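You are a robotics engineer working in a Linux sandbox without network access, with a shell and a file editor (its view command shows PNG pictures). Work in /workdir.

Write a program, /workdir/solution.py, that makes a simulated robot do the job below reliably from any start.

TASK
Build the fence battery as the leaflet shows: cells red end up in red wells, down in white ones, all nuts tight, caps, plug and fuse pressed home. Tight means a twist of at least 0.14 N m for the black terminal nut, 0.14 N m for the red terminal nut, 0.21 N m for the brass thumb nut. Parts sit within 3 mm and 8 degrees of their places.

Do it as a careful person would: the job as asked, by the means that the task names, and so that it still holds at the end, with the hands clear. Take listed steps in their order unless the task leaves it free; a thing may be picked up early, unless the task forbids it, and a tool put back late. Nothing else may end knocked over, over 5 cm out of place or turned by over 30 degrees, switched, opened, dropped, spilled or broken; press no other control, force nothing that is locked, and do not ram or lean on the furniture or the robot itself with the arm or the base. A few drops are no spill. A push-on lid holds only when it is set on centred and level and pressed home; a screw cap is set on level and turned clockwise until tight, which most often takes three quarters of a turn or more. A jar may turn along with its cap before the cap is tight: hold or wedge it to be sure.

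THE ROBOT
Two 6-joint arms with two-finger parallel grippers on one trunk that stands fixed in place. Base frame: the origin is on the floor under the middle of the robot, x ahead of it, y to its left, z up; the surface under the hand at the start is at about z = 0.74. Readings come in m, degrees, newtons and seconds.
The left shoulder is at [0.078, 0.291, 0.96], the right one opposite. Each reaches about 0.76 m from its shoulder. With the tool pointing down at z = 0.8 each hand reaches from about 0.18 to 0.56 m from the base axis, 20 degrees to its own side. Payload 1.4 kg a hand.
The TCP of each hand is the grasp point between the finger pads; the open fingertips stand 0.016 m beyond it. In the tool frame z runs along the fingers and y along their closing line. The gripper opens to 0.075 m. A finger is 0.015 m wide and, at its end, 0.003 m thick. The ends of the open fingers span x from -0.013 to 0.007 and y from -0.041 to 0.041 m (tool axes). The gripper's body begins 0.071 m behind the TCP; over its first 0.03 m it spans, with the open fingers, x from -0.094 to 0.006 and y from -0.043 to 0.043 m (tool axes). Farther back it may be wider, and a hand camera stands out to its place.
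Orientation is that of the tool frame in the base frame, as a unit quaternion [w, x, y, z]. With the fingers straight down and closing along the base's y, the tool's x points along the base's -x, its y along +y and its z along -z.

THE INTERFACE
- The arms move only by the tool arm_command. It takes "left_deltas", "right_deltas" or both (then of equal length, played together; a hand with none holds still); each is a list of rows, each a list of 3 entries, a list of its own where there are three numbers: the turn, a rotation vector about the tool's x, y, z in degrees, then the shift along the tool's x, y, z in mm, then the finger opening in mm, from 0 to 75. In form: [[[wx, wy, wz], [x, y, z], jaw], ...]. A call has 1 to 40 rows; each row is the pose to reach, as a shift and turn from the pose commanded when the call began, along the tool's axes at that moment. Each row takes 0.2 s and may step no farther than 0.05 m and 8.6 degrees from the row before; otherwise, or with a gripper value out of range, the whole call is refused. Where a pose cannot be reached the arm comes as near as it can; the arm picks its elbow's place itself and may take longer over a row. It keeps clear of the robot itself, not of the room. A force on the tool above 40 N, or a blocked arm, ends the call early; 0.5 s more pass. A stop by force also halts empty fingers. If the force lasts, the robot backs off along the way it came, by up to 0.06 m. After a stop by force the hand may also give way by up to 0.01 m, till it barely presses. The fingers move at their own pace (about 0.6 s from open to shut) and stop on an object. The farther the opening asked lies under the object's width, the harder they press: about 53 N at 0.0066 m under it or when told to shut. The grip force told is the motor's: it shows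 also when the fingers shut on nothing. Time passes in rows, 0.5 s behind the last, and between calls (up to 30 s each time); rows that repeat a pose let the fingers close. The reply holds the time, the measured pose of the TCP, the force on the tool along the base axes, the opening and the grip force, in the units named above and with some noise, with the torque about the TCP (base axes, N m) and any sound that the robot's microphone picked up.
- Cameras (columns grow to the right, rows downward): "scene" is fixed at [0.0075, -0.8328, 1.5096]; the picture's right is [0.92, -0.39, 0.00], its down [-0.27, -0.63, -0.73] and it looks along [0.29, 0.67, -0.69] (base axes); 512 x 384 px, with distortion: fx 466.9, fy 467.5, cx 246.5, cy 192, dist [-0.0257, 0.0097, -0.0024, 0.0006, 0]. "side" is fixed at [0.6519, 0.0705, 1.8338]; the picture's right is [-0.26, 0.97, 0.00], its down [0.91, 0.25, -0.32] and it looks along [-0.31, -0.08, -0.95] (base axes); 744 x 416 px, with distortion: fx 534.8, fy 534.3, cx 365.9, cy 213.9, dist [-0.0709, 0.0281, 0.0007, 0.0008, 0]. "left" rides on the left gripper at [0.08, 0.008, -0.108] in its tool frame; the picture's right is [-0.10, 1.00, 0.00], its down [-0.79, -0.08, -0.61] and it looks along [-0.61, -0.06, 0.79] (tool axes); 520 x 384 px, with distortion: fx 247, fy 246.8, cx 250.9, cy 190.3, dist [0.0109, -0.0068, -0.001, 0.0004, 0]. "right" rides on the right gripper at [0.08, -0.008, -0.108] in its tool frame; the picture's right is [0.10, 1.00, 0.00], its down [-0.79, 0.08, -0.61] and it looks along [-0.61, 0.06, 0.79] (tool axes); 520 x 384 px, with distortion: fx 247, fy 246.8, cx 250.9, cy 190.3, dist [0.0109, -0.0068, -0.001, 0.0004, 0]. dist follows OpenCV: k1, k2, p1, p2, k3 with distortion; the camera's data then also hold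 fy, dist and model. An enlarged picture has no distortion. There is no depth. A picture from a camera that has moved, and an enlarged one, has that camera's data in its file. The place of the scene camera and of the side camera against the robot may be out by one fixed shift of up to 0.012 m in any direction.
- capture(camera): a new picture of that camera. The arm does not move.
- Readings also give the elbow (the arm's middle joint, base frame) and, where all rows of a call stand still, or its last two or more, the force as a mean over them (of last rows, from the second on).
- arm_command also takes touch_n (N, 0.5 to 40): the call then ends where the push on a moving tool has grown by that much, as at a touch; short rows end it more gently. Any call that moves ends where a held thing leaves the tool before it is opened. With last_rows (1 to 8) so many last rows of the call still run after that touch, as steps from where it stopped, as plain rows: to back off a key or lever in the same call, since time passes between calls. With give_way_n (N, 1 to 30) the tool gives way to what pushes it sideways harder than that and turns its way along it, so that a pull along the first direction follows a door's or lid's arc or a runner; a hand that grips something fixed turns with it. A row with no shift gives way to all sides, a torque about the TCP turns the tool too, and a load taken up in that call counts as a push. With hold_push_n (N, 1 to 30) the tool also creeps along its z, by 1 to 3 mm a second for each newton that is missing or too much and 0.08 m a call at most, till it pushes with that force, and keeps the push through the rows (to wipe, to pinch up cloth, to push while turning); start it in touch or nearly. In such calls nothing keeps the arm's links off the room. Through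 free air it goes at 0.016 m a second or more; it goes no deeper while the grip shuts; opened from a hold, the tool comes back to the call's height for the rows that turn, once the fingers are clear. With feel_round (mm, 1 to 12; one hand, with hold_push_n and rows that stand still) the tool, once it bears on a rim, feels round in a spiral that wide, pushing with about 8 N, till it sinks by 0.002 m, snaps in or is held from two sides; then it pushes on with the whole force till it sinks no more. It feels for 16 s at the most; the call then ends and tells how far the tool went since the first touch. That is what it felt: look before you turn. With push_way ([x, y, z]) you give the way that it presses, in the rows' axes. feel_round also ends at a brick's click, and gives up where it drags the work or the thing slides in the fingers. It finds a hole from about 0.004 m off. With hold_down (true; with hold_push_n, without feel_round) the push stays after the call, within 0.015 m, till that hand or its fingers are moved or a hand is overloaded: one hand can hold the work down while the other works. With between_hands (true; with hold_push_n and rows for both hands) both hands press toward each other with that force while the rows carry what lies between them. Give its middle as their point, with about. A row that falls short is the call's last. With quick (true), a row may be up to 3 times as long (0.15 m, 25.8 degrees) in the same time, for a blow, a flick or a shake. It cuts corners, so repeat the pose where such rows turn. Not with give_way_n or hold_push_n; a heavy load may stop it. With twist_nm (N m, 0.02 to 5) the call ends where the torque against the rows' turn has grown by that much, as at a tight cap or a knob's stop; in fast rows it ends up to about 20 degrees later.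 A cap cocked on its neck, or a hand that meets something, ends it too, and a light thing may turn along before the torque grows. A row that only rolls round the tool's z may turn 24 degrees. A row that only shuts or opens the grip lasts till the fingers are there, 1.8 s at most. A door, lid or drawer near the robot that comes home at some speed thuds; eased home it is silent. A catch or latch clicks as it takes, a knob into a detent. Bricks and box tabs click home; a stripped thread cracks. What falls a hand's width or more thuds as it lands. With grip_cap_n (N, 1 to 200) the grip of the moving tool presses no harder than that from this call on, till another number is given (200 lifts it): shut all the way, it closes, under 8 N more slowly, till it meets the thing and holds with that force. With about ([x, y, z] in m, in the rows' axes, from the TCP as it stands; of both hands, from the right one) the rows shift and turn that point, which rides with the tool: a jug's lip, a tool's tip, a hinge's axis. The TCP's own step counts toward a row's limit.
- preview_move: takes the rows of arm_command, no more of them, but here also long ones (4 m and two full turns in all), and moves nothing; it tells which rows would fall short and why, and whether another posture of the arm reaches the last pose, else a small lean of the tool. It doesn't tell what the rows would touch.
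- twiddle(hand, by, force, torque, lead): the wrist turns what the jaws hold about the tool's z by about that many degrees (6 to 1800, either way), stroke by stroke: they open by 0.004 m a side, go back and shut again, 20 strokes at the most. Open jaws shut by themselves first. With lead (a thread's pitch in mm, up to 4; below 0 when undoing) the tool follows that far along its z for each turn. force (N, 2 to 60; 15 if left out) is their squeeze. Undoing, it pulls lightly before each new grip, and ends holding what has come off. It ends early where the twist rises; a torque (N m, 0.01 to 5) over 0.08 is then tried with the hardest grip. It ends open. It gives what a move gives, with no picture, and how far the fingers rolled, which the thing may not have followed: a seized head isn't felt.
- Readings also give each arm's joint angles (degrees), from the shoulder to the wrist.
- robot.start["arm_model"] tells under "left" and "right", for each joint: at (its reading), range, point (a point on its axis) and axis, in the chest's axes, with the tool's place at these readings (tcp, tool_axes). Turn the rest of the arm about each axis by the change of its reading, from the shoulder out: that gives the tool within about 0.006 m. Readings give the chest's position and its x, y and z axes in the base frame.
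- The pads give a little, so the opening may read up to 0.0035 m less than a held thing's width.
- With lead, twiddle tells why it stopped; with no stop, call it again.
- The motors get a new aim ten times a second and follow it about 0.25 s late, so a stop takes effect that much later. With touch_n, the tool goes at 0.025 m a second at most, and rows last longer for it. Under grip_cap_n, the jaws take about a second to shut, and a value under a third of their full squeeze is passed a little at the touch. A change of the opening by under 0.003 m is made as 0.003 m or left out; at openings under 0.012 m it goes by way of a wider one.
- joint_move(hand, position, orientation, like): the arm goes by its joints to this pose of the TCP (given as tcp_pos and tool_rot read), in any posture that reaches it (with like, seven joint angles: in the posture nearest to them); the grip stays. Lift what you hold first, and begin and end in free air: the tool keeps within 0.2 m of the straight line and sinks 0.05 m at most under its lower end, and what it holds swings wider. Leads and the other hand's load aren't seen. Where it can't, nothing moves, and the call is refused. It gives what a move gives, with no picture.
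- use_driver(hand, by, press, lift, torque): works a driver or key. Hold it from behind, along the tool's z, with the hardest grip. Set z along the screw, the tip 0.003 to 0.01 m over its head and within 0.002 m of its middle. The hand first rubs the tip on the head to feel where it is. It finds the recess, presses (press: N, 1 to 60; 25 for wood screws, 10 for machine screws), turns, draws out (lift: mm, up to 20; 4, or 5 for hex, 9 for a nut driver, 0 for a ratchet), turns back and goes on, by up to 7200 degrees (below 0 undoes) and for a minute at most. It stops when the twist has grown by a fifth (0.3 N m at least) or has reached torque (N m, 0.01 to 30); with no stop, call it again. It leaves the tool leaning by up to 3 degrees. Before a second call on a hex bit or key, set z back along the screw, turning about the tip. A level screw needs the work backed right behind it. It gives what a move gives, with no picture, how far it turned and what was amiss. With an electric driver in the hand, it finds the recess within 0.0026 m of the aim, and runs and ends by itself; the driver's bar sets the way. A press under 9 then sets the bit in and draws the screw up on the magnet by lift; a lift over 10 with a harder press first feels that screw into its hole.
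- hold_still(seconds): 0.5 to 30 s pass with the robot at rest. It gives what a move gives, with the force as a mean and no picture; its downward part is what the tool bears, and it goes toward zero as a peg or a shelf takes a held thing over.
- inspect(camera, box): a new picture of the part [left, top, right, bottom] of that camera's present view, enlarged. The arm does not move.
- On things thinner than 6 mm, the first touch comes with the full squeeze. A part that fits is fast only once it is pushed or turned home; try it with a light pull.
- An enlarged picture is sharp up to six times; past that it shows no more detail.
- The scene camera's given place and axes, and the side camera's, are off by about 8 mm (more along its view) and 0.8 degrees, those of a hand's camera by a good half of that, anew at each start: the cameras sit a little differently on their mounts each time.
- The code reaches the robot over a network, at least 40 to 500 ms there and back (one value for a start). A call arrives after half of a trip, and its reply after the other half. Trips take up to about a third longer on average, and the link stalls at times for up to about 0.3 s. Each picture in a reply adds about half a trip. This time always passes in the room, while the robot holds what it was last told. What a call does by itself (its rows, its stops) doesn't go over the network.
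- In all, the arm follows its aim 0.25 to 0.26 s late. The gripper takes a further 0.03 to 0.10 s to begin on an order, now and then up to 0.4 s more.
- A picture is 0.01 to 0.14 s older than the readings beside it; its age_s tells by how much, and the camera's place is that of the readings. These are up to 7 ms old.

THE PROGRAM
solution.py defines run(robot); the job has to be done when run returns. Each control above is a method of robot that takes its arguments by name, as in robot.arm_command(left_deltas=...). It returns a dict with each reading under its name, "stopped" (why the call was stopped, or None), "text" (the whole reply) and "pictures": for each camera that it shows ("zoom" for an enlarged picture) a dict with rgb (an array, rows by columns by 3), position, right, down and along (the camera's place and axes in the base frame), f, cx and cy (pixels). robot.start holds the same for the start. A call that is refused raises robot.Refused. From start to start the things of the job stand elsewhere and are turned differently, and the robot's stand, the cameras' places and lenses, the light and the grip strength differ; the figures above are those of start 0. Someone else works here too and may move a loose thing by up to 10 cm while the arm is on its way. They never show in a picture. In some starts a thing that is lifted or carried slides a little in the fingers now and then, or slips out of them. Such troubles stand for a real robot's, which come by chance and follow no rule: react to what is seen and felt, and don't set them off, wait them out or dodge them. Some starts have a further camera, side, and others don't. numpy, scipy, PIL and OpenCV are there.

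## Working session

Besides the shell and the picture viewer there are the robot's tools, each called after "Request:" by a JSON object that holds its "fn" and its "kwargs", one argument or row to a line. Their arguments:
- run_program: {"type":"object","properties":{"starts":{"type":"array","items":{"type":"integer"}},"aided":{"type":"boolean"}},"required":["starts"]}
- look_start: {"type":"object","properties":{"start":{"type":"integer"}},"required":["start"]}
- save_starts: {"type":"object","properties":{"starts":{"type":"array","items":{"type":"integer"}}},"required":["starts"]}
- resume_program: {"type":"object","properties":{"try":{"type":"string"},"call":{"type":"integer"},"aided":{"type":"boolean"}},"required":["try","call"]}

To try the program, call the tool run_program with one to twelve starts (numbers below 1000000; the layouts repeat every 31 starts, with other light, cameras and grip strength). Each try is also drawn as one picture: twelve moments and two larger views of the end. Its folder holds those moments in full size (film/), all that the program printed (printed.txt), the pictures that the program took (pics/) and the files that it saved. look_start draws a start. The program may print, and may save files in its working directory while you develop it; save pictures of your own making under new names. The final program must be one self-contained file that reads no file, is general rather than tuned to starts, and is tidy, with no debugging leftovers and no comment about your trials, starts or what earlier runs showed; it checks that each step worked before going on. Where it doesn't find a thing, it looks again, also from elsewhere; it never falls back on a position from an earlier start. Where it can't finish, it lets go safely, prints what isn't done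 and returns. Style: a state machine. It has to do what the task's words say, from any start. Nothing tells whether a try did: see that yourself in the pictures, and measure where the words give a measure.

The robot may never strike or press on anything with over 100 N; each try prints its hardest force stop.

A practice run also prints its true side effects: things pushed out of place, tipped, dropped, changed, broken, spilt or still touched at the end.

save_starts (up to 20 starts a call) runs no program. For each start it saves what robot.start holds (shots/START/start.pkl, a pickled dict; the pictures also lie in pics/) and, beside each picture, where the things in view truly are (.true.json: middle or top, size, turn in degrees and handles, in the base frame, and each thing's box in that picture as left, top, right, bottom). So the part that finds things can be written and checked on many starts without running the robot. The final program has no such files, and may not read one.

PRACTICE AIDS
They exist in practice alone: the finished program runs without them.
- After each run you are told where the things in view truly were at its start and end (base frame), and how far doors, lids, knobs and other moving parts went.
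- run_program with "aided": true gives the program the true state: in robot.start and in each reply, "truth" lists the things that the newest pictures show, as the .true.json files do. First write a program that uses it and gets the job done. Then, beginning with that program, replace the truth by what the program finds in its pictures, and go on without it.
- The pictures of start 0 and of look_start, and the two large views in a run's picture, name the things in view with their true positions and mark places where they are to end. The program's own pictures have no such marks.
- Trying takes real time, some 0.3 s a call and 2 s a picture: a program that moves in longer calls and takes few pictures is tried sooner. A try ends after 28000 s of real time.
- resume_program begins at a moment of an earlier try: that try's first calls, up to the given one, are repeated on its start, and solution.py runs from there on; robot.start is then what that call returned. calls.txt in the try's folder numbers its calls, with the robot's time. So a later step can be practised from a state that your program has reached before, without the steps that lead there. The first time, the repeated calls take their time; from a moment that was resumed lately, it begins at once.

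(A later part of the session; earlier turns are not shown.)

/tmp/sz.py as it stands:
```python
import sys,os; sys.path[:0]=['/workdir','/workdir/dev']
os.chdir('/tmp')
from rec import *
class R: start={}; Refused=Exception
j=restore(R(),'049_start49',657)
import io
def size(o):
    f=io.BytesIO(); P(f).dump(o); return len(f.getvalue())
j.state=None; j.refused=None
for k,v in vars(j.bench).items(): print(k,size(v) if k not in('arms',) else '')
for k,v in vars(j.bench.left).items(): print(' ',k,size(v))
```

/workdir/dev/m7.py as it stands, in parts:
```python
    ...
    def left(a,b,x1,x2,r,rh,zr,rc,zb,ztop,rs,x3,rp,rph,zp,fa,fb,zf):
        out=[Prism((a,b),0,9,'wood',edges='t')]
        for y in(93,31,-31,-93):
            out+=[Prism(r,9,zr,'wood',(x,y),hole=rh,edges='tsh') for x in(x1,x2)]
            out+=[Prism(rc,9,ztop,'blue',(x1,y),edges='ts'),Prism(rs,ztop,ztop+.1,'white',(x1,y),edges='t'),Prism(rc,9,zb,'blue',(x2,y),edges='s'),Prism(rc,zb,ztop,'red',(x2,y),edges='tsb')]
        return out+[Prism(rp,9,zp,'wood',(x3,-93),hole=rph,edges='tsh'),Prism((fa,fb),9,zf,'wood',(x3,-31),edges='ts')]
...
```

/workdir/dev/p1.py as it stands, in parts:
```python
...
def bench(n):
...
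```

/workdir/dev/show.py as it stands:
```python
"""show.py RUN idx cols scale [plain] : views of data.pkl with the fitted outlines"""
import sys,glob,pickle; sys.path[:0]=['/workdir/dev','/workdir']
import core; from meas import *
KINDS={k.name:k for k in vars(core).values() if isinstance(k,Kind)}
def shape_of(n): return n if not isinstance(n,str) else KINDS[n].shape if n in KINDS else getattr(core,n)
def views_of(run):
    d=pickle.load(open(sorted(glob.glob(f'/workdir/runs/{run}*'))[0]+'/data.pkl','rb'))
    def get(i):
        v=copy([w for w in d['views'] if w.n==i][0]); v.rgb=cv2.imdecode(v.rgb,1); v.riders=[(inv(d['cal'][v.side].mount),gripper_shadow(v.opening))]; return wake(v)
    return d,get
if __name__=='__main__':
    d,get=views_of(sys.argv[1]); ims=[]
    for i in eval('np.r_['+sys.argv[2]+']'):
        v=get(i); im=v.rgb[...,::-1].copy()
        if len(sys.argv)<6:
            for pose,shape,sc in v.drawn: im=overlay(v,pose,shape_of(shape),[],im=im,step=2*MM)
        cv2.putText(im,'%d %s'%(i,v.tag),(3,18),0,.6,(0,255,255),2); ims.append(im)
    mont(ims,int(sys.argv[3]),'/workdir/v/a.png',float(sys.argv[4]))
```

```bash
cd /workdir; cat src/i_work.py
```

```text
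# ---------------------------------------------------------------- handling one part

class Step:
    """One step of the leaflet: a kind of part and its seat on the holder, in mm.

    mouth: the height at which its foot has to find a way in; probe: how deep it is aimed to feel for that way;
    sink: how far it then goes in at least; push: the force that takes it home; twist: the torque that makes it tight."""

    def __init__(self, kind, at, z, mouth, probe=3, sink=2.5, push=0., twist=0.):
        self.kind, self.seat, self.mouth = kind, frame(np.r_[at, z] * MM), (mouth - z) * MM
        self.probe, self.sink, self.push, self.twist = probe * MM, sink * MM, push, twist

    def entered(self, miss):
        """Whether a part that lies so far from the seat is in the mouth."""
        return miss[2] < self.mouth - self.sink and norm(miss[:2]) < 4 * MM and norm(miss[3:5]) < 20 * DEG

    def home(self, miss):
        return norm(miss[:2]) < 3 * MM and miss[2] < 2.2 * MM and norm(miss[3:5 + bool(self.kind.sides)]) < 7 * DEG


STEPS = [*(Step(CELL_UP, at, 16, 34) for at, colour in WELLS if colour == 'red'),
         *(Step(CELL_DOWN, at, 16, 34) for at, colour in WELLS if colour == 'white'),
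         *(Step(PLATE, at, 86, 131) for at in POSTS),
         *(Step(THUMB_NUT, at, 102, 131, twist=.21) for at in POSTS),
         Step(GUARD, (26, 0), 116, 131),
         *(Step(CAP, at, 121, 131, push=32) for at in POSTS),
         Step(RED_NUT, TERMINALS['red'], 55.5, 68, twist=.14), Step(BLACK_NUT, TERMINALS['black'], 55.5, 68, twist=.14),
         Step(FUSE, FUSE_SLOT, 51, 63, probe=13, sink=3.2, push=32), Step(PLUG, SOCKET, 51, 62.2, push=32)]


class Carry:
    """One part on its way, in one hand."""

    def __init__(self, bench, part, step, move):
        self.bench, self.part, self.kind, self.step, self.arm, self.origin = bench, part, part.kind, step, move.arm, part.pose
        self.take_on(move)

    def take_on(self, move):
        self.move, self.target, self.seat = move, move.target, inv(self.bench.holder) @ move.target

    # -- picking up

    def reach_over(self, pose):
        """How far the fingertips come below the top of the part when they hold it at this pose."""
        return apply(pose, self.kind.shape.corners)[:, 2].max() - apply(pose @ self.move.grip, FINGERTIP)[2]

    def sight(self, reach):
        """Look at the resting part again; returns how far it lies from where it was thought to be.

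        A part that lies askew has been examined, and may show badly from so near."""
        part, aside = self.part, gap(self.part.pose, self.target)[:3] * [1, 1, 0]
        seated = norm(aside) < 4 * MM and lean_of(part.pose) < 20 * DEG
        guess = moved(part.pose, aside) if seated else grounded(self.bench.trays, self.kind, part.pose)
        view = self.arm.look(self.kind.shape.around(guess, reach + 3 * MM))
        seen = Sighting(view, self.kind, guess, self.bench.scene(part), reach, seated)
        if askew(part.pose) and seen.score < .4:
            return 0.
        if seen.doubtful:
            self.bench.lose(part)
            raise Trouble(f'the {self.kind.name} is not where it was seen')
        change, part.pose = gap(part.pose, seen.pose), seen.pose
        return norm(change * [1, 1, .5, .04, .04, .04])

    def approach(self):
        """Bring the open hand over the part; True if it lies as the move was planned for."""
        pose = self.part.pose
        self.bench.take_turn(self.arm)
        self.bench.travel(self.arm, raised(pose @ self.move.grip, self.reach_over(pose) + .018), self.move.open_to)
        self.arm.anchor()
        return self.sight(10 * MM) < 7 * MM

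    def glide(self, goal, step=4 * MM, push=0.):
        self.arm.shake(self.arm.line(self.arm.tool_at(self.arm.goal), goal, step), push=push)

    def straddle(self):
        """Lower the open fingers round the part."""
        arm, part, grip = self.arm, self.part, self.move.grip
        arm.settle(raised(part.pose @ grip, self.reach_over(part.pose) + 6 * MM), 1.5 * MM, 3)
        self.glide(part.pose @ grip)
        self.sight(5 * MM)
        if norm(gap(part.pose @ grip, arm.tool())[:3] * [1, .7, .7]) > 2 * MM and arm.settle(part.pose @ grip, 1.2 * MM, 5) > 4 * MM:
            raise Trouble(f'the fingers did not get round the {self.kind.name}')

    def shut(self, force=200):
        """Close the fingers on the part, which squares it up between the pads."""
        arm, part, planned = self.arm, self.part, inv(self.move.grip)
        arm.set_jaw(0, grip_cap_n=force)
        if not arm.gripping(self.move.width):
            if arm.opening < 3:
                self.bench.lose(part)
            arm.set_jaw(self.move.open_to)
            raise Trouble(f'the fingers did not close on the {self.kind.name} as they should')
        part.in_hand = moved(planned, gap(planned, inv(arm.tool()) @ part.pose) * [1, 0, 1, 0, 1, 0])
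        self.origin, part.pose, arm.load = part.pose, None, part

    def lift(self):
        """Raise the part, unless it is fast."""
        start = self.arm.tool()
        self.glide(raised(start, .03), 6 * MM)
        if gap(start, self.arm.tool())[2] < .012:
            self.glide(start, 6 * MM)
            self.let_go(self.move.open_to)
            raise Trouble(f'the {self.kind.name} does not come away')

    def held(self):
        """The pose of the part in the hand."""
        if not self.arm.gripping(self.move.width):
            raise Trouble(f'the {self.kind.name} left the fingers')
        return self.arm.tool() @ self.part.in_hand

    def swung(self, angle):
        """How the part would sit in the hand after swinging between the pads."""
        pads = frame([0, 0, .012])
        return pads @ frame(rot=about(1, angle)) @ inv(pads) @ self.part.in_hand

    def measure(self, swinging=False):
        """See how the part sits in the hand, where it can slide and swing between the pads; if it is swinging, by any angle."""
        shape, others, in_hand = self.kind.shape, self.bench.scene(), self.part.in_hand
        view = self.arm.look(shape.around(self.held(), (25 if swinging else 8) * MM))
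        view.riders, closing = view.riders[:1], view.tool[:3, 1]

        def sought(guess):
            return search([view], view.tool @ guess, shape, others, [.011, .011, 0, .2], 1.2 * MM, 2 * MM, view.tool[:3, [2, 0, 1]])[0]

        def fitted(pose):
            return Fit([view], pose, shape, others, [2 * MM, MM, 2 * MM, .012, .03, .04 if self.kind.sides else 1e-5], 2 * MM, 1.2 * MM,
                       np.c_[np.cross(closing, pose[:3, 2]), closing, pose[:3, 2]])

        if swinging:
            fit = max(map(fitted, map(sought, self.swung(np.arange(0, 106, 15) * DEG - self.part.slant))), key=lambda f: f.score * f.count)
        else:
            fit = plainest(map(fitted, (view.tool @ in_hand, sought(in_hand))))
        if fit.score > .3:
            self.part.in_hand = inv(view.tool) @ fit.pose

    # -- putting down

    def tool_for(self, pose):
        return pose @ inv(self.part.in_hand)

    def bring(self, height):
        """Carry the part to this height over its target."""
        self.bench.travel(self.arm, self.tool_for(raised(self.target, height)))
        self.held()

    def set_down(self):
        """Put the part on a free spot, or a fuse into its stand."""
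        self.bring(.03)
        self.measure()
        if self.kind is FUSE and not askew(self.target):
            self.see_stand()
            self.enter()
        else:
            self.arm.settle(self.tool_for(raised(self.target, .016)), 2 * MM, 2)
        self.glide(self.tool_for(raised(self.target, -2 * MM)), 3 * MM, 1.)
        if gap(self.target, self.held())[2] > 5 * MM:
            self.bench.taken.append(self.target[:3, 3])
            raise Trouble(f'something is in the way of setting the {self.kind.name} down')
        self.let_go(self.move.release_to)
        self.withdraw()

    def see_stand(self):
        """Draw the fuse back from over its stand, and measure where the slit is."""
        self.glide(self.arm.tool() @ frame([-.016, 0, -.006]))
        view = self.arm.look(SLIT.around(self.target, .012))
        guess = search([view], self.target, SLIT, [WOOD], [.008, .008, 0, 0], MM, MM)[0]
        fit = Fit([view], guess, SLIT, [WOOD], [MM, MM, 1e-5, 1e-5, 1e-5, .03], 1.5 * MM, MM)
        if fit.score > .5:
            self.target = fit.pose

    def straighten(self):
        """Swing a fuse into line with the fingers: hold it lightly, push it upright against its stand, then turn the hand upright."""
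        arm, part, lean, away = self.arm, self.part, lean_of(self.target), unit(self.target[:3, 2] * [1, 1, 0])
        pushed, turned = np.clip([np.arange(-2, 20) / 12, np.arange(-14, 8) / 7], 0, 1)
        self.bring(.025)
        self.measure(True)
        arm.settle(self.tool_for(moved(self.target, away * 9 * MM)), 1.5 * MM, 3)
        arm.set_jaw(0, 5, grip_cap_n=4)
        in_hand = self.swung(-lean * pushed - (part.slant - lean) * turned)
        tools = self.target @ frame(rot=about(1, -lean * pushed)) @ inv(in_hand)
        arm.shake(list(arm.solve(moved(tools, np.outer(pushed, away * -7 * MM)))[0]))
        arm.set_jaw(0, 5, grip_cap_n=200)
        part.in_hand = in_hand[-1]
        self.lift()
        self.measure(True)

    def let_go(self, jaw):
        arm, part = self.arm, self.part
        part.pose, part.in_hand, arm.load = arm.tool() @ part.in_hand, None, None
        arm.follow([arm.q])
        arm.set_jaw(jaw)

    def withdraw(self):
        self.glide(raised(self.arm.tool(), self.reach_over(self.part.pose) + .012), 6 * MM)

    def back_off(self):
        """Get the hand clear after a trouble; True if it still holds the part."""
        arm = self.arm
        arm.set_jaw(arm.jaw)
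        if arm.load and arm.opening > 3:
            self.move.width = arm.opening + arm.PAD_GIVE
            self.lift()
            return True
        if arm.load:
            self.let_go(arm.opening)
            self.bench.lose(self.part)
        self.glide(raised(arm.tool(), .025), 6 * MM)
        return False

    def go_on(self, fit):
        """Choose anew where to take the held part: to its seat if it is to be fitted, else aside."""
        self.take_on(plan_onward(self.bench, self.part, self.step if fit else None, self.move, self.origin))

    # -- fitting

    def see_seat(self):
        if self.move.final:
            self.target = self.bench.see_holder(self.arm, self.target[:3, 3]) @ self.seat

    def aim(self):
        """Measure the seat and the held part; returns how far the part lies from its seat."""
        self.held()
        self.see_seat()
        self.measure()
        return gap(self.target, self.held())

    def enter(self):
        """Feel the part into the mouth over its seat."""
        arm = self.arm
        for offset in np.vstack([np.zeros((2, 3)), circle(2.2 * MM, 5), circle(4 * MM, 7)]) + self.step.mouth * UP:
            arm.settle(self.tool_for(moved(self.target, offset + 9 * MM * UP)), 3 * MM, 2, point=self.part.in_hand[:3, 3])
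            self.aim()
            mouth = moved(self.target, offset)
            arm.trim(mouth)
            arm.land(mouth)
            arm.shake([arm.solve(self.tool_for(raised(mouth, -self.step.probe)))[0]] * 4, push=np.array([.5, 1, 1.5, 1.5]))
            if self.step.entered(self.aim()):
                return
        raise Trouble(f'the {self.kind.name} did not go into its place')

    def swing(self, tool, angles):
        """Motor angles that turn the tool from this pose about the axis of the seat."""
        axis = frame(self.target[:3, 3])
        return list(self.arm.solve(axis @ level([0, 0, 0], angles) @ inv(axis) @ tool)[0])

    def slide(self, wiggle=0.):
        """Let the part slide down as far as it goes, turning it to and fro by that angle."""
        seated = self.tool_for(self.target)
        turns = np.repeat([0, .5, 1, .5, 0, -.5, -1, -.5, 0] if wiggle else [0], 2) * wiggle
        self.arm.shake(self.arm.line(self.arm.tool(), seated, 3 * MM) + self.swing(seated, turns), push=2.5)

    def press(self, force):
        """Push the part straight down with this force, and ease off again."""
        arm = self.arm
        arm.goal = arm.solve(self.tool_for(self.target))[0]
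        arm.send(arm.steps(arm.aim, [arm.rest_aim(arm.goal, f) for f in np.interp(range(18), [0, 9, 12, 17], [3, force, force, 1])]))

    def is_fast(self):
        """Try the part with a light pull."""
        arm, heights, seated = self.arm, [], self.arm.q
        for push in 0., -3., 0.:
            arm.shake([seated] * 2, push=push)
            heights.append(self.held()[2, 3])
        return heights[1] - heights[0] < 3.5 * MM

    def resting(self):
        """Measure the seat and the part that rests on it; returns how far the part lies from its seat."""
        self.see_seat()
        self.sight(4 * MM)
        return gap(self.target, self.part.pose)


class Screwing(Carry):
    """A nut on its stud, turned stroke by stroke."""

    FRICTION = .12

    def __init__(self, bench, part, step):
        super().__init__(bench, part, step, plan_turning(bench, part, step))
        self.twist, self.squeeze, self.heights, self.drift = step.twist, 48, [], np.zeros(3)
        part.pose = raised(self.target, gap(self.target, part.pose)[2])

    def line_up(self):
        """With the open fingers round the nut, get ready for a stroke; notes the nut's height over its seat."""
        self.heights.append(self.resting()[2])
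        nut = self.part.pose = raised(self.target, self.heights[-1])
        miss = gap(nut @ self.move.grip, self.arm.tool())[:3]
        self.drift = np.clip(self.drift + .5 * miss.clip(-4 * MM, 4 * MM), -3 * MM, 3 * MM)
        if miss[2] > 9 * MM or norm(miss) > 3 * MM and self.arm.settle(nut @ self.move.grip, 2.5 * MM, 3) > 4.5 * MM:
            self.straddle()
        self.part.pose = nut

    def turn(self, sweep, pace, **options):
        """Grip the nut and turn it clockwise; returns the angle, and the torque that it bears at the end."""
        arm = self.arm
        self.shut(self.squeeze)
        start = arm.tool()
        arm.follow(self.swing(start, -np.linspace(0, sweep, 1 + round(sweep / pace))[1:]), push=2., quick=True, **options)
        twist = np.inf if arm.reply['stopped'] else arm.reply[arm.side + '_ft_torque'][2] - self.FRICTION
        return (yaw_of(start) - yaw_of(arm.tool()) + .5) % (2 * np.pi) - .5, twist

    def go_back(self, angle, nut):
        self.part.pose, self.part.in_hand, self.arm.load = nut, None, None
        path = self.swing(nut @ self.move.grip, np.linspace(-angle, 0, 2 + int(abs(angle) / (12 * DEG))))
        path[-1] = self.arm.solve(moved(nut @ self.move.grip, -self.drift))[0]
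        self.arm.shake(path[:1] * 3 + path, self.move.open_to)

    def stroke(self):
        """One sweep and back; True if the nut has begun to bear."""
        nut = self.part.pose
        angle, twist = self.turn(self.move.sweep, (12 if self.heights[-1] > 2 * MM else 7) * DEG, twist_nm=1.3 * self.twist)
        self.go_back(angle, nut)
        return twist > self.twist

    def tighten(self):
        """A short sweep, in which the pads slip before the thread can strip; True if the nut bore more than it must."""
        nut = self.part.pose
        angle, twist = self.turn(28 * DEG, 2 * DEG)
        self.let_go(self.move.open_to)
        self.go_back(angle, nut)
        self.squeeze += 3
        return self.twist + self.FRICTION < twist < np.inf

    def stalled(self):
        return len(self.heights) > 8 and self.heights[-1] > self.heights[-9] - .7 * MM

    def back_off(self):
        if self.arm.load:
            self.let_go(self.move.open_to)
        return super().back_off()
```

```bash
cd /workdir; ls -la runs/049_start49/ck_* | awk '{print $5,$9}' | sed 's/runs.*ck_//' | sort -k2 -n | awk '{printf "%s:%s ",$2,$1}' | cut -c1-900; cat >> /tmp/sz.py <<'E'
print('job',size(j),{k:size(v) for k,v in vars(j).items()})
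print({k:size(v) for k,v in vars(j.bench.left.calibration).items()})
E
cd dev; python3 /tmp/sz.py | tail -2; sed -n 1,12p t_lie.py; cat t_hold.py | head -20
```

```text
0.pkl:10013 22.pkl:11351 66.pkl:18607 111.pkl:26494 115.pkl:19228355 128.pkl:19228497 139.pkl:19228654 142.pkl:19228658 145.pkl:19228655 147.pkl:26317 151.pkl:19230164 161.pkl:19229900 169.pkl:26314 173.pkl:19231991 180.pkl:19232134 182.pkl:19232472 189.pkl:19228059 201.pkl:19228038 204.pkl:19228040 207.pkl:19228034 209.pkl:26298 214.pkl:19231068 223.pkl:19230799 235.pkl:19230949 238.pkl:19230956 241.pkl:19231354 243.pkl:26289 246.pkl:19231048 255.pkl:19230787 267.pkl:19230936 270.pkl:19230944 273.pkl:19231344 275.pkl:26279 279.pkl:19229375 285.pkl:19229516 287.pkl:19229850 292.pkl:19228019 294.pkl:19228190 301.pkl:19228186 313.pkl:19228165 316.pkl:19228172 319.pkl:19228162 321.pkl:26265 324.pkl:19228754 334.pkl:19228900 336.pkl:19229232 349.pkl:19228024 496.pkl:19228380 499.pkl:19228212 591.pkl:19228535 605.pkl:19228422 606.pkl:19229024 622.pkl:27639 627.pkl:19232971 634.pkl:19232705 64
job 19232027 {'bench': 25990, 'todo': 102, 'troubles': 5, 'detours': 5, 'refused': 4, 'carry': 19231811, 'part': 378, 'state': 4}
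{'chain': 1320, 'mount': 278, 'x': 439, 'seen': 5900}
"""share of sampled resting poses of a fallen cell for which a plan exists"""
from t_hold import *
import time
RUNS=['038_start%d'%s for s in(1,2,4,8,13,15,16,20,21,23)]+['040_start%d'%s for s in(6,7,10,11)]
def first_job(run):
    L=open(f'/workdir/runs/{run}/log.txt').read().split('\n')
    return job_at(run,int([l for l in L if l.startswith('== choose') or l.startswith('== approach')][1].split('call')[1].split()[0]))
def rest(b,part,at,yaw):
    k=part.kind; sc=b.scene(*[p for p in b.parts if p.kind in(CELL_UP,CELL_DOWN)]); best=None
    pts=np.vstack([circle(.016,16)+[0,0,z] for z in np.linspace(0,.07,15)])
    for lean in np.arange(66,115,4):
        P=level([*at[:2],.78],yaw)@frame(rot=about(1,lean*DEG))@frame(-k.shape.middle); W=apply(P,pts)
import os; os.environ['OMP_NUM_THREADS']=os.environ['OPENBLAS_NUM_THREADS']='1'
from show import *
import os; os.chdir('/tmp')
import rec; rec.LOG=open('/tmp/log%d.txt'%os.getpid(),'w')
class R: 
    start=None; Refused=Exception
def job_at(run,n): return rec.restore(R,run,n)
def edges_image(v,fit,scale=2,reach=4):
    im=cv2.resize(v.rgb[...,::-1].copy(),None,fx=scale,fy=scale,interpolation=cv2.INTER_CUBIC)
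    e=fit.edges[0]; pl,wt=e.peaks(reach)
    for u,n,p,w in zip(e.uv,e.normal,pl,wt):
        P=lambda u:tuple(np.int32((u*scale+(scale-1)/2)*16))
        cv2.circle(im,P(u),20,(0,255,0),-1,cv2.LINE_AA,4)
        if w.max()>.2: cv2.circle(im,P(u+n*p[w.argmax()]),16,(255,0,255),-1,cv2.LINE_AA,4)
    return im
if __name__=='__main__':
    d,get=views_of('031'); job=job_at('031',703); b=job.bench; v=get(62)
    others=b.scene()[2:]
    for sz in(.002,.0007):
        fit=Fit([v],b.holder,HOLDER,others,[.002,.002,sz,.004,.004,.01],4*MM,2*MM); print(fit.score,fit.count,rec.v6(gap(b.holder,fit.pose)))
```

```bash
cd /workdir; cat src/d_arm.py
```

```text
# ---------------------------------------------------------------- one arm

JOINTS = [0, 1, 3, 4, 5, 6]
DEAD_BAND = np.array([.15, 1.15, .9, .7, .8, .68]) * DEG
SHAKE_NEAR, SHAKE_FAR = np.array([[.6, 3.5, -4., 2.3, .9, 1.15], [.6, 4.3, -5.3, 2.9, .9, 1.15]]) * DEG
SHAKE_ROWS = np.array([2, 1, 1, 1, 2, 2])
STIFFNESS = np.array([80., 80, 80, 10, 10, 10])
WRIST = np.array([0, 0, 0, 1, 1, 1])
FINGERTIP = np.array([0, 0, .016])
CAMERA_SIZE = np.array([520, 384])


class Chain:
    """The kinematics of an arm as its motors tell them."""

    SQUARE = np.array([0, 0, 90, 90, 90, 0]) * DEG
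    LEAST_BEND = 16 * DEG
    HAND = np.array([[-44, 0, -82, 74], [68, 0, -129, 31], [-5, 33, -4, 21], [-5, -33, -4, 21], [-53, 0, -159, 81]]) * MM
    BODY = np.array([[0, 0, -77, 158, 424, 20, 0], [38, 300, -19, 0, 0, 76, 85], [-20, 0, 200, 0, 0, 300, 50]]) * MM

    def __init__(self, start, side):
        model, chest = start['arm_model'][side], np.array(start['chest position'])
        self.zero = np.array(model['at'])[JOINTS] * DEG
        self.low, self.high = (np.array(model['range'])[JOINTS] * DEG).T
        self.points, self.axes = np.array(model['point'])[JOINTS] + chest, unit(np.array(model['axis'])[JOINTS])
        self.tool = frame(model['tcp'] + chest, Rotation.from_matrix(np.transpose(model['tool_axes'])).as_matrix())
        tool, points, axes = self.forward(self.SQUARE)
        wrist = np.r_[points[5, :2], points[4, 2]]
        self.wrist_in_tool, self.wrist_length = apply(inv(tool), wrist), norm(wrist - points[3])
        self.shoulder, self.upper, self.fore = points[1] - points[0], norm(points[2] - points[1]), points[3] - points[2]
        self.signs = np.sign(axes[np.arange(6), [2, 1, 1, 1, 0, 2]])

    def forward(self, q):
        """The tool's pose, and the joints' points and axes."""
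        turns = turn(self.axes * (q - self.zero)[..., None])
        rot, pos, points, axes = np.eye(3), np.zeros(q.shape[:-1] + (3,)), [], []
        for i in range(6):
            points.append(rot @ self.points[i] + pos)
            rot = rot @ turns[..., i, :, :]
            axes.append(rot @ self.axes[i])
            pos = points[i] - rot @ self.points[i]
        return frame(pos, rot) @ self.tool, np.stack(points, -2), np.stack(axes, -2)

    def jacobian(self, q):
        pose, points, axes = self.forward(q)
        return pose, np.vstack([np.cross(axes, pose[:3, 3] - points).T, axes.T])

    def clearance(self, q):
        """How far the hand (balls) keeps from the robot's shelf, shoulders and neck (rounded boxes)."""
        balls = apply(self.forward(q)[0], self.HAND[:, :3]) - self.points[0] * UP
        balls[..., 1] = np.abs(balls[..., 1])
        beyond = np.abs(balls[..., None, :] - self.BODY[:, :3]) - self.BODY[:, 3:6]
        return (norm(beyond.clip(0), axis=-1) - self.BODY[:, 6] - self.HAND[:, 3:]).min((-1, -2))

    def inverse(self, goal):
        """Joint angles for tool poses, and how much more the elbow is bent than it has to be."""
        wrist = goal[..., :3, 3] + goal[..., :3, :3] @ self.wrist_in_tool - self.points[0]
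        heading = np.arctan2(wrist[..., 1], wrist[..., 0])
        rot = about(2, -heading) @ goal[..., :3, :3] @ DOWNWARD
        pitch, side = np.arctan2(-rot[..., 0, 2], rot[..., 2, 2]), -np.arcsin(np.clip(rot[..., 1, 2], -1, 1))
        roll = np.arctan2(rot[..., 1, 0], rot[..., 1, 1])
        ahead = norm(wrist[..., :2], axis=-1) - self.wrist_length * np.sin(pitch) - self.shoulder[0]
        above = wrist[..., 2] + self.wrist_length * np.cos(pitch) - self.shoulder[2]
        fore = norm(self.fore)
        cosine = (ahead ** 2 + above ** 2 - self.upper ** 2 - fore ** 2) / (2 * self.upper * fore)
        bend = np.arccos(np.clip(cosine, -1, np.cos(self.LEAST_BEND)))
        lean = np.arctan2(ahead, above) - np.arctan2(fore * np.sin(bend), self.upper + fore * np.cos(bend))
        elbow = bend - np.arctan2(self.fore[0], self.fore[2])
        angles = np.stack([heading, lean, elbow, -pitch - lean - elbow, side, roll], -1)
        return self.SQUARE + self.signs * angles, np.arccos(np.clip(cosine, -1, 1)) - self.LEAST_BEND


class Calibration:
    """Where the hand's camera truly is at given motor angles, learnt from views of a known thing.

    The unknowns: the arm's base, the camera's mount, and for each joint an offset, its play and a ripple."""

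    SPREAD = np.r_[30 * MM, 30 * MM, 10 * MM, .8 * DEG, .8 * DEG, 4 * DEG, [1.2 * MM] * 3, [.3 * DEG] * 3,
                   np.array([1, 1, 1, 3, 3, 3]) * DEG, [.04 * DEG] * 6, [.15 * DEG] * 12]
    USUAL = np.r_[np.zeros(18), np.array([.17, .06, .01, .02, .095, .07]) * DEG, np.zeros(12)]
    NOISE = np.r_[[.4 * MM] * 3, [.07 * DEG] * 3]

    def __init__(self, chain, mount):
        self.chain, self.mount = chain, mount
        self.x, self.seen = self.USUAL.copy(), []

    def offsets(self, q, way):
        fixed, play, sine, cosine = self.x[12:].reshape(4, 6)
        return fixed - play * way + sine * np.sin(2 * q) + cosine * np.cos(2 * q)

    def base(self):
        foot = frame(self.chain.points[0])
        return foot @ screw(self.x[:6]) @ inv(foot)

    def true_mount(self):
        return self.mount @ screw(self.x[6:12])

    def camera(self, q, way):
        return self.base() @ self.chain.forward(q + self.offsets(q, way))[0] @ self.true_mount()

    def _slopes(self, q, way):
        base = self.base()
        tool, points, axes = self.chain.forward(q + self.offsets(q, way))
        pose, points, axes = base @ tool @ self.true_mount(), apply(base, points), axes @ base[:3, :3].T
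        joints = np.vstack([np.cross(axes, pose[:3, 3] - points).T, axes.T])
        foot = np.eye(6)
        foot[:3, 3:] = -skew(pose[:3, 3] - points[0])
        terms = [joints * factor for factor in (1, -way, np.sin(2 * q), np.cos(2 * q))]
        return pose, np.hstack([foot, np.kron(np.eye(2), pose[:3, :3]), *terms])

    def learn(self, q, way, pose, covariance):
        self.seen = self.seen[:14] + self.seen[14:][-45:]
        self.seen.append((q, way, pose, inv(covariance + np.diag(self.NOISE ** 2))))
        for _ in range(3 if len(self.seen) < 6 else 1):
            normal, pull = np.diag(self.SPREAD ** -2.), (self.USUAL - self.x) / self.SPREAD ** 2
            for q, way, pose, weight in self.seen:
                guess, slopes = self._slopes(q, way)
                miss = gap(guess, pose)
                trust = 1 / (1 + miss @ weight @ miss / 40) if len(self.seen) > 5 else 1
                normal += trust * slopes.T @ weight @ slopes
                pull += trust * slopes.T @ weight @ miss
            self.x = self.x + np.linalg.solve(normal, pull)


class Arm:
    """Moves one arm in true coordinates and takes pictures with its camera."""

    PAD_GIVE = 1.2

    def __init__(self, robot, side):
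        self.robot, self.side, self.sign = robot, side, 1 if side == 'left' else -1
        self.chain = Chain(robot.start, side)
        self.way, self.jaw, self.load, self.shunned = np.zeros(6), 75., None, []
        self.droop, self.droop_weight = np.array([0, .6, 1.4, 0, 0, 0]) * DEG, np.array([np.inf, .5, .2, np.inf, np.inf, np.inf])
        self._note(robot.start)
        self.aim, self.goal, self.adrift = self.q.copy(), self.q.copy(), True
        first = View(robot.start['pictures'][side])
        self.lens = first.f, first.centre
        self.given_mount = inv(self.chain.forward(self.q)[0]) @ first.read
        self.calibration = Calibration(self.chain, self.given_mount)

    # -- readings and kinematics

    def _note(self, reply):
        self.reply = reply
        q = np.array(reply[self.side + '_joint angles'])[JOINTS] * DEG
        pose, jac = self.chain.jacobian(q)
        miss = reply[self.side + '_tcp_pos'] - pose[:3, 3]
        self.q = q + jac[:3].T @ np.linalg.solve(jac[:3] @ jac[:3].T + .02 * np.eye(3), miss)
        self.opening = reply[self.side + '_opening'] / MM
        self.force = np.array(reply.get(self.side + '_mean force', reply[self.side + '_force']))

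    @property
    def mount(self):
        return self.calibration.mount

    def tool_at(self, q, way=0.):
        return self.calibration.camera(q, way) @ inv(self.mount)

    def tool(self):
        return self.tool_at(self.q, self.way)

    def solve(self, goal):
        """Motor angles that put the true tool at the goals, and the angle to spare; below zero: out of reach."""
        cal, chain = self.calibration, self.chain
        link, bend = chain.inverse(inv(cal.base()) @ goal @ self.mount @ inv(cal.true_mount()))
        q = link - cal.offsets(link - cal.offsets(link, 0.), 0.)
        low, high = chain.low + 4 * DEG, chain.high - 4 * DEG
        return np.clip(q, low, high), np.minimum(bend, np.minimum(q - low, high - q).min(-1))

    def spare(self, goal, push=0.):
        """The angle to spare when pushing down at these goals, where nearness to the body counts as well."""
        q, spare = self.solve(goal)
        aims = q + self.strain(q, -push * UP, FINGERTIP) if push else q
        return np.minimum(spare, (self.chain.clearance(aims) - 8 * MM) * 15)

    def dislike(self, tools):
        """How like these tool poses are to those at which there has been trouble."""
        return sum(np.exp(-2 * (((tools - pose) * [1, 1, 1, 8]) ** 2).sum((-1, -2))) for pose in self.shunned)

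    def reach(self, point):
        return norm((point - apply(self.calibration.base(), self.chain.points[0]))[..., :2], axis=-1)

    def bearing(self, point):
        way = point - apply(self.calibration.base(), self.chain.points[0])
        return np.arctan2(way[..., 1], way[..., 0])

    # -- motion

    def anchor(self):
        """Make the commanded pose a known one, which it is not at the start and after a stop."""
        pose = self.chain.forward(self.aim)[0]
        turned = np.roll(Rotation.from_matrix(pose[:3, :3]).as_quat(), 1)
        with suppress(self.robot.Refused):
            self._note(self.robot.joint_move(hand=self.side, position=pose[:3, 3].tolist(), orientation=turned.tolist(),
                                             like=np.insert(self.aim / DEG, 2, 0).tolist()))
            self.adrift = bool(self.reply['stopped'])

    def send(self, aims, jaw=None, **options):
        """Play a list of aims for the motors, one row each; True if they all ran."""
        self.jaw = self.jaw if jaw is None else float(np.clip(jaw, 0, 75))
        if self.adrift:
            self.anchor()
        for i in range(0, len(aims), 40):
            chunk = np.array(aims[i:i + 40])
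            steps = inv(self.chain.forward(self.aim)[0]) @ self.chain.forward(chunk)[0]
            rows = [[(rotvec(s[:3, :3]) / DEG).tolist(), (s[:3, 3] / MM).tolist(), self.jaw] for s in steps]
            self._note(self.robot.arm_command(**{self.side + '_deltas': rows}, **options))
            for change in np.diff(np.vstack([self.aim, chunk]), axis=0):
                self.way = np.clip(self.way + change / (DEAD_BAND + .1 * DEG), -1, 1)
            self.aim = chunk[-1]
            if self.reply['stopped'] or any('out of reach' in name for name in self.reply):
                self.aim, self.goal, self.adrift = self.rest_aim(self.q), self.q.copy(), True
                return False
        return True

    def steps(self, start, waypoints, length=.036, angle=7 * DEG):
        """Motor angles along straight lines in joint space, in steps that a row may take."""
        path = []
        for q in waypoints:
            poses = self.chain.forward(np.linspace(start, q, 9))[0]
            way = 8 * gap(poses[:-1], poses[1:])
            n = int(np.ceil(max(norm(way[:, :3], axis=1).max() / length, norm(way[:, 3:], axis=1).max() / angle,
                                np.abs(q - start).max() / (1.3 * angle), .1)))
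            path += [start + (q - start) * k / n for k in range(1, n + 1)]
            start = q
        return path

    def line(self, start, goal, step=.01):
        """Motor angles along the straight way between two true poses."""
        way = gap(start, goal)
        n = int(np.ceil(max(norm(way[:3]) / step, norm(way[3:]) / (5 * DEG), .1)))
        return list(self.solve(moved(start, np.outer(np.arange(1, n + 1) / n, way)))[0])

    def strain(self, q, force, point):
        """How far the aims must lie beyond q for this point of the tool to push with this force."""
        tool, points, axes = self.chain.forward(np.asarray(q))
        return np.cross(axes, apply(tool, point) - points) @ force / STIFFNESS

    def rest_aim(self, q, push=0.):
        """The aims with which the motors would stand at q without friction, pushing the load down with that force."""
        aim = q + self.droop * self.chain.jacobian(q)[1][2]
        if self.load is None:
            return aim + self.strain(q, -push * UP, FINGERTIP)
        return aim + self.strain(q, (self.load.kind.weight - push) * UP, self.load.in_hand[:3, 3])

    def follow(self, path, jaw=None, rest=1, push=0., **options):
        """Run along motor angles, leading each joint by its friction."""
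        aims, last, lead = [], self.goal, np.clip((self.aim - self.rest_aim(self.goal, push)) / DEAD_BAND, -1, 1)
        for q in path:
            lead = np.clip(lead + (q - last) / (.25 * DEG), -1, 1)
            aims.append(self.rest_aim(q, push) + .8 * lead * DEAD_BAND)
            last = q
        self.goal, pace = last, 2 if options.get('quick') else 1
        return self.send(self.steps(self.aim, aims, pace * .048, pace * 8.3 * DEG) + aims[-1:] * rest, jaw, **options)

    def tremble(self, aims, size=1., jaw=None, **options):
        """Play aims with a tremble that takes the friction out of the joints and dies away at the end."""
        far = np.clip((abs(self.chain.jacobian(self.q)[1][2, 1]) - .3) / .25, 0, 1)
        rows = np.arange(-len(aims), 8)[:, None] // SHAKE_ROWS
        sizes = np.minimum(1, 1 - .7 * (rows + 1) * SHAKE_ROWS / 8) * (-1.) ** rows * size
        aims = np.array(aims + aims[-1:] * 10) + np.vstack([sizes, np.zeros((2, 6))]) * (SHAKE_NEAR + far * (SHAKE_FAR - SHAKE_NEAR))
        done = self.send(self.steps(self.aim, aims, .1, 16 * DEG), jaw, quick=True, **options)
        self.way = self.way * (size == 0)
        return done

    def shake(self, path, jaw=None, push=0.):
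        """Run along motor angles, trembling; the downward push may be one number for each step.

        Friction counts in the force that stops the arm, so after a stop it goes on with less of a tremble."""
        aims, first = [self.rest_aim(q, f) for q, f in zip(path, push * np.ones(len(path)))], 0
        for size in 1, .7, .4:
            self.goal = path[-1]
            if self.tremble(aims[first:], size, jaw):
                return
            first = norm(np.array(path) - self.q, axis=1).argmin()
        raise Trouble(f'the {self.side} arm is blocked')

    def settle(self, goal, within, tries, point=(0, 0, 0)):
        """Bring the tool in free air to a nearby pose, exactly; returns by how much the point misses its place."""
        q = self.solve(goal)[0]
        lever = self.chain.jacobian(q)[1][2]
        for attempt in range(tries):
            self.shake(self.steps(self.goal, [q], .008, 2 * DEG))
            self.droop_weight = .9 * self.droop_weight + lever ** 2
            self.droop = self.droop + np.clip(q - self.q, -.7 * DEG, .7 * DEG) * lever / self.droop_weight
            miss = norm((apply(self.tool(), point) - apply(goal, point)) * [1, 1, .6])
            if miss < within + attempt * .6 * MM:
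                break
        return miss

    def landing(self, target):
        """The turns of the shoulder and the wrist that bring the foot of the load to a pose, and the foot's slopes."""
        tool, jac = self.tool(), self.chain.jacobian(self.q)[1]
        foot = tool @ self.load.in_hand
        slopes = np.vstack([jac[:3] - skew(foot[:3, 3] - tool[:3, 3]) @ jac[3:], jac[5]])
        turns = np.zeros(6)
        turns[[1, 3, 4, 5]] = np.linalg.solve(slopes[:, [1, 3, 4, 5]], gap(foot, target)[[0, 1, 2, 5]] * [1, 1, 1, self.load.kind.sides > 0])
        return turns, slopes

    def trim(self, target, within=.8 * MM, tries=2):
        """Set the wrist so that the shoulder alone will bring the foot of the load down on the target."""
        for attempt in range(tries + 1):
            turns, slopes = self.landing(target)
            miss = slopes @ (turns * WRIST)
            miss = norm((miss - slopes[:, 1] * miss[2] / slopes[2, 1]) * [1, 1, 1, .04])
            if miss < within + attempt * .3 * MM or attempt == tries:
                return miss
            self.tremble([self.aim + turns * WRIST * (.7 if attempt else 1)] * 2, WRIST)

    def land(self, target, beyond=7 * MM):
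        """Lower the load by the shoulder alone, on an arc that friction cannot bend."""
        turns, slopes = self.landing(target)
        shoulder = np.eye(6)[1]
        first = shoulder * (self.rest_aim(self.q) + DEAD_BAND - self.aim)
        rest = shoulder * (turns[1] - beyond / slopes[2, 1])
        self.send([self.aim + first + rest * k for k in (0, .25, .5, .75, 1, 1)])
        self.goal = self.q.copy()

    def set_jaw(self, jaw, rows=3, **options):
        self.send([self.aim] * rows, jaw, **options)

    # -- pictures

    def pixels(self, camera, points):
        p = apply(inv(camera), points)
        return self.lens[1] + self.lens[0] * p[..., :2] / np.maximum(p[..., 2:], .02)

    def look(self, points=None, zoom=6.):
        """A picture, enlarged round the given true points if there are any."""
        low, high = np.zeros(2), CAMERA_SIZE
        if points is not None:
            uv = np.clip(self.pixels(self.calibration.camera(self.q, self.way), points), 0, CAMERA_SIZE)
            half = CAMERA_SIZE / 2 * np.clip((np.ptp(uv, axis=0) / CAMERA_SIZE).max(), 1 / zoom, 1)
            middle = np.clip((uv.min(0) + uv.max(0)) / 2, half, CAMERA_SIZE - half)
            low, high = middle - half, middle + half
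        view = View(self.robot.inspect(camera=self.side, box=[round(v) for v in (*low, *high)])['pictures']['zoom'])
        view.q, view.way = self.chain.inverse(view.read @ inv(self.given_mount))[0], self.way.copy()
        view.pose = self.calibration.camera(view.q, view.way)
        view.tool = view.pose @ inv(self.mount)
        view.riders = [(inv(self.mount), gripper_shadow(self.opening))]
        if self.load:
            view.riders.append((inv(self.mount) @ self.load.in_hand, self.load.kind.shape))
        return view

    def gripping(self, width):
        return abs(self.opening - (width - self.PAD_GIVE)) < 2.2

    def find_fingers(self):
        """Measure where the camera sits on the gripper; True if the fingers showed clearly."""
        mount = self.given_mount
        for jaw, zoom, spread in ((60, 1.5, 6 * MM), (16, 4, 1.5 * MM), (60, 4, .7 * MM)):
            self.set_jaw(jaw, 4)
            shape = Shape(*fingers(self.opening))
            view = self.look(apply(self.tool(), shape.corners[shape.corners[:, 2] > -.02] * 1.2), zoom)
            view.pose, view.riders = mount, []
            guess = search([view], np.eye(4), shape, [], [3 * spread] * 3 + [0], spread / 4)[0]
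            fit = Fit([view], guess, shape, [], [spread] * 3 + [.004] * 3, MM + spread / 2, MM)
            mount = inv(fit.pose) @ mount
        self.calibration.mount = mount
        return fit.score > .6
```

```bash
cd /workdir; cat >> /tmp/sz.py <<'E'
print({k:size(v) for k,v in vars(j.carry).items()})
print({k:size(v) for k,v in vars(j.carry.move).items()})
E
cd dev; python3 /tmp/sz.py | tail -2; cd ..; find runs -name 'ck_*.pkl' -size +1M -not -path 'runs/049_start49/*' -not -path 'runs/049_start40/*' -not -path 'runs/049_start36/*' -not -path 'runs/049_start34/*' -delete; df -h . | tail -1; cat src/h_plan.py
```

```text
{'bench': 25990, 'part': 378, 'kind': 40, 'step': 21, 'arm': 10305, 'origin': 278, 'move': 19215704, 'target': 278, 'seat': 278}
{'arm': 10305, 'pickup': 19215204, 'cost': 117, 'final': 4, 'swing': 4, 'target': 278, 'release_to': 117, 'grip': 278, 'width': 117, 'open_to': 117}
/dev/vda        252G   12G   70G  15% /

# ---------------------------------------------------------------- choosing grips

HEADINGS = np.arange(36) * 10 * DEG
TILTS = np.arange(0, 46, 5) * DEG
ROLLS = np.arange(-30, 31, 10) * DEG


def grip_pose(heading, tilt, height):
    """The tool's pose in the frame of a part when the pads meet its axis at that height."""
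    rot = pointing(heading, tilt)
    return frame(np.multiply.outer(height, UP) - rot @ [2 * MM, 0, .012], rot)


def grips_for(kind, pose):
    """The ways to hold a part that rests at this pose, the width held and what speaks against each.

    The grips in one row differ only by a turn about the part's axis."""
    if 45 * DEG < lean_of(pose) < 140 * DEG:
        rolls = np.array([0, 90]) * DEG if kind.sides else ROLLS
        waist, tilt, side, roll = (g.reshape(-1, len(rolls)) for g in np.meshgrid(kind.waists, np.arange(-40, 46, 5) * DEG, [1, -1], rolls, indexing='ij'))
        grips = grip_pose((1 - side) * np.pi / 2 + roll, tilt + side * np.pi / 2, waist)
        depth = apply(grips, FINGERTIP + np.outer([-5, 7], [MM, 0, 0]))[..., 0].max(-1)
        grips[..., 0, 3] -= np.maximum(0, depth + 1.2 * MM - kind.shape.corners[:, 0].max()) * (roll == 0)
        return grips, kind.widths + 0 * tilt, .5 * np.abs(tilt) + 3 * np.abs(roll) * (not kind.sides) + 40 * np.abs(waist - kind.waists[0])
    hold, tilt, heading = (g.reshape(-1, len(HEADINGS)) for g in np.meshgrid(kind.holds, TILTS, HEADINGS, indexing='ij'))
    grips = grip_pose(heading, tilt, hold + .004 * np.cos(tilt) + .005 * np.sin(tilt))
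    if lean_of(pose) > 90 * DEG:
        grips = frame(kind.height * UP, DOWNWARD) @ grips
    quarter = np.arange(len(HEADINGS)) % 18
    widths = kind.widths if np.isscalar(kind.widths) else np.select([quarter == 0, quarter == 9], kind.widths, 0)
    return grips, widths + 0 * tilt, 70 * np.abs(hold - kind.holds[0]) + .9 * np.abs(tilt - 10 * DEG) ** 1.5 + 6 * np.maximum(0, tilt - 25 * DEG)


def pose_costs(arm, relief, tools, widths, gaps, lift, push=0.):
    """What speaks against each tool pose (infinite: impossible), and the opening that suits it best."""
    spare = np.minimum(arm.spare(tools, push), arm.spare(raised(tools, lift)))
    cost, jaw, widths = np.full(spare.shape, np.inf), np.zeros(spare.shape), widths + np.zeros(spare.shape)
    penalty = [[-MM, 0, 1.5 * MM, 3 * MM, 5 * MM, 8 * MM, 12 * MM], [1e3, 7, 3, 1.3, .5, .15, 0]]
    for width in np.unique(widths[(widths > 0) & (spare > 0)]):
        able = (spare > 0) & (widths == width)
        shut = relief.room(apply(tools[able], hand_points(width)))
        options = np.array([np.interp(np.minimum(shut, relief.room(apply(tools[able], hand_points(min(75, width + 2 * g))))), *penalty)
                            + np.interp(g, [3, 5, 7, 10], [2, .7, .25, 0]) for g in gaps])
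        cost[able] = np.where(options.min(0) < 100, options.min(0), np.inf) + 1.5 * np.maximum(0, 1 - spare[able] / (20 * DEG)) ** 2
        jaw[able] = np.minimum(75, width + 2 * np.array(gaps)[options.argmin(0)])
    aside = wrap(np.arctan2(-tools[..., 0, 1], tools[..., 1, 1]) - arm.bearing(tools[..., :3, 3]))
    return cost + 1.5 * arm.dislike(tools) + .15 * aside ** 2, jaw


class Pickup:
    """The best ways for an arm to pick up a part that rests at a pose."""

    def __init__(self, arm, relief, kind, pose):
        grips, widths, extra = grips_for(kind, pose)
        cost, jaw = pose_costs(arm, relief, pose @ grips, widths, (5, 7, 10), .025)
        cost += extra
        best = np.isfinite(cost) & (cost.argsort(1).argsort(1) < (10 if kind.sides else 1))
        self.arm, self.relief, self.kind = arm, relief, kind
        self.grips, self.widths, self.costs, self.jaws = grips[best], widths[best], cost[best], jaw[best]


class Move:
    """The best way to bring a part from a pickup to one of several poses, each with its extra cost."""

    def __init__(self, pickup, targets, lift, extra=0., push=0.):
        self.arm, self.pickup, self.cost, self.final, self.swing = pickup.arm, pickup, np.inf, False, False
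        if not len(pickup.grips):
            return
        cost, jaw = pose_costs(self.arm, pickup.relief, targets @ pickup.grips[:, None], pickup.widths[:, None], (3, 5, 7), lift, push)
        total = cost + extra + pickup.costs[:, None]
        i, k = np.unravel_index(total.argmin(), total.shape)
        self.cost, self.target, self.release_to = total[i, k], targets[k], jaw[i, k]
        self.grip, self.width, self.open_to = pickup.grips[i], pickup.widths[i], pickup.jaws[i]


class Turning:
    """The best way for an arm to turn a nut down to its seat: a grip, and the angle it can sweep clockwise from there."""

    final = True

    def __init__(self, arm, relief, kind, seat):
        grips, _, extra = grips_for(kind, seat)
        cost = pose_costs(arm, relief, seat @ grips, kind.widths, (7,), .025)[0] + .5 * extra
        worst = np.maximum.accumulate([np.roll(cost, k, 1) for k in range(20)])[3:]
        total = worst + 6 / HEADINGS[3:20, None, None]
        n, *best = np.unravel_index(total.argmin(), total.shape)
        self.arm, self.cost, self.sweep, self.target = arm, total.min(), HEADINGS[3 + n], seat
        self.grip, self.width, self.open_to = grips[tuple(best)], kind.widths, kind.widths + 14


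def ways_round(kind, pose):
    """The poses in which a part takes the same place."""
    return pose @ level([0, 0, 0], np.arange(kind.sides) * 2 * np.pi / kind.sides if kind.sides else HEADINGS)


def cheapest(moves):
    return min(moves, key=lambda move: move.cost)


def to_seat(bench, pickup, step, resting=None):
    """The best move to a seat; a part that is already resting in its mouth keeps its way round."""
    targets = ways_round(step.kind, bench.holder @ step.seat)
    turning = 0. if resting is None else 5 * np.abs(wrap(yaw_of(targets) - yaw_of(resting)))
    move = Move(pickup, targets, step.mouth + .025, turning, step.push)
    move.final = True
    return move


def to_stand(bench, pickup, slant=np.inf):
    """The best move that brings the blades of a fallen fuse, held so that the camera sees them, aslant against its stand."""
    foot, grips = frame([FUSE_STAND.size[0], 0, 0], about(1, min(slant, 45 * DEG))), pickup.grips
    pickup = copy(pickup)
    pickup.costs = np.where((np.abs(grips[:, 1, 1]) > .9) & (grips[:, 2, 0] < 0), pickup.costs + 1.5 * np.arccos(-grips[:, 2, 2]), np.inf)
    move = Move(pickup, ways_round(FUSE, bench.fuse_stand()) @ foot, .03)
    move.swing = True
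    return move


def pickups_of(bench, part, *absent):
    return [Pickup(arm, bench.relief(arm, part, *absent), part.kind, part.pose) for arm in bench.arms]


def plan_fitting(bench, part, step, entered, *absent):
    """The next move that brings a part to its seat: straight there, onto its foot, or to a free spot for the other arm."""
    kind, pickups, fallen = part.kind, pickups_of(bench, part, *absent), lean_of(part.pose) > 45 * DEG
    moves = [to_seat(bench, pickup, step, part.pose if entered else None) for pickup in pickups]
    if fallen:
        moves = [to_stand(bench, pickup) for pickup in pickups if kind is FUSE]
    elif cheapest(moves).cost < (100 if entered or kind is FUSE else 3.5):
        return cheapest(moves)
    spots = bench.free_spots(part)
    far = {arm: arm.reach(spots) for arm in bench.arms}
    for pickup, other in zip(pickups, pickups[::-1]):
        order = np.abs(far[pickup.arm] - .36) + .3 * norm(spots - part.middle, axis=1) if fallen else np.maximum(*far.values())
        for spot in spread_out(spots[np.argsort(order)], 3):
            move = Move(pickup, *righted(kind, spot, pickup.arm)) if fallen else stood(pickup, spot)
            if np.isfinite(move.cost) and not fallen:
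                move.cost += 1.5 + to_seat(bench, Pickup(other.arm, other.relief, kind, move.target), step).cost
            moves.append(move)
    return cheapest(moves or [stood(pickups[0], part.pose[:3, 3])])


def stood(pickup, spot):
    return Move(pickup, level(spot, HEADINGS[::3] if pickup.kind.sides else HEADINGS), .02)


def plan_clearing(bench, part, step, cost):
    """A neighbour that hems a part in and the move that takes it aside; None if no such move makes fitting it cost less."""
    near = [p for p in bench.parts if p is not part and p.pose is not None and not p.fitted and p.kind is not FUSE
            and lean_of(p.pose) < 45 * DEG and norm(p.middle - part.middle) < .11]
    if not near or plan_fitting(bench, part, step, False, *near).cost >= cost - 2:
        return None

    def hindrance(other):
        return min(pickup.costs.min(initial=20) for pickup in pickups_of(bench, part, other)) + 20 * norm(other.middle - part.middle)

    for other in sorted(near, key=hindrance):
        spots = bench.free_spots(other)
        spots = spots[norm(spots - part.middle, axis=1) > .12]
        spots = spread_out(spots[np.argsort(np.maximum(bench.left.reach(spots), bench.right.reach(spots)))], 5)
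        moves = [stood(pickup, spot) for pickup in pickups_of(bench, other) for spot in spots]
        if moves and cheapest(moves).cost < 10:
            return other, cheapest(moves)
    return None


def plan_onward(bench, part, step, move, origin):
    """The next move of a held part: to the seat of the step if one is given, else to a free spot, else back to its origin."""
    pickup = copy(move.pickup)
    pickup.relief, pickup.grips = bench.relief(move.arm), inv(part.in_hand)[None]
    pickup.widths, pickup.jaws, pickup.costs = np.array([[move.width], [move.open_to], [0]])
    slant, moves = abs(part.slant), [to_seat(bench, pickup, step)] if step else []
    if part.kind is FUSE:
        moves = (moves + [Move(pickup, ways_round(FUSE, bench.fuse_stand()), .035)]) * int(slant < 33 * DEG) + [to_stand(bench, pickup, slant)]
    for onward in moves:
        if onward.cost < np.inf:
            return onward
    spots = bench.free_spots(part)
    spots = spread_out(spots[np.argsort(norm(spots - move.arm.tool()[:3, 3], axis=1))], 8)
    targets = np.concatenate([origin[None]] + [level(spot, HEADINGS[::3]) for spot in spots])
    aside = Move(pickup, targets, .02, 5. * (np.arange(len(targets)) == 0))
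    if aside.cost == np.inf:
        aside.target, aside.release_to = origin, move.open_to
    return aside


def plan_turning(bench, part, step):
    best = cheapest([Turning(arm, bench.relief(arm, part), part.kind, bench.holder @ step.seat) for arm in bench.arms])
    if best.cost == np.inf:
        raise Trouble(f'no arm can turn the {part.kind.name}')
    return best


def righted(kind, spot, arm):
    """Where a fallen part may go: on its foot, if need be leaning a little, or else to lie more handily.

    A fuse cannot stand; from its narrow edge it is tipped so far that it comes to lie flat."""
    most = np.arctan2(kind.shape.solids[0].size.min(), kind.height / 2) * .55
    poses, extra = [], []
    for lean in np.array([-1, -.5, 0, .5, 1]) * min(most, 20 * DEG) if kind is not FUSE else ():
        poses += list(level(spot + UP * kind.shape.solids[0].size.max() * abs(np.sin(lean)), HEADINGS[::2]) @ frame(rot=about(1, lean)))
        extra += [1.5 * abs(lean) / most] * len(HEADINGS[::2])
    for side, lean, roll in product((90, -90), (90, 102), (0, 180, -60) if kind is FUSE else HEADINGS / DEG):
        poses.append(level(spot, arm.bearing(spot) + side * DEG) @ kind.rest(lean, roll))
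        extra.append(9 + (lean > 90))
    return np.array(poses), .02, np.array(extra)


def spread_out(spots, count):
    chosen = []
    for spot in spots:
        if len(chosen) < count and all(norm(spot - other) > .04 for other in chosen):
            chosen.append(spot)
    return chosen
```

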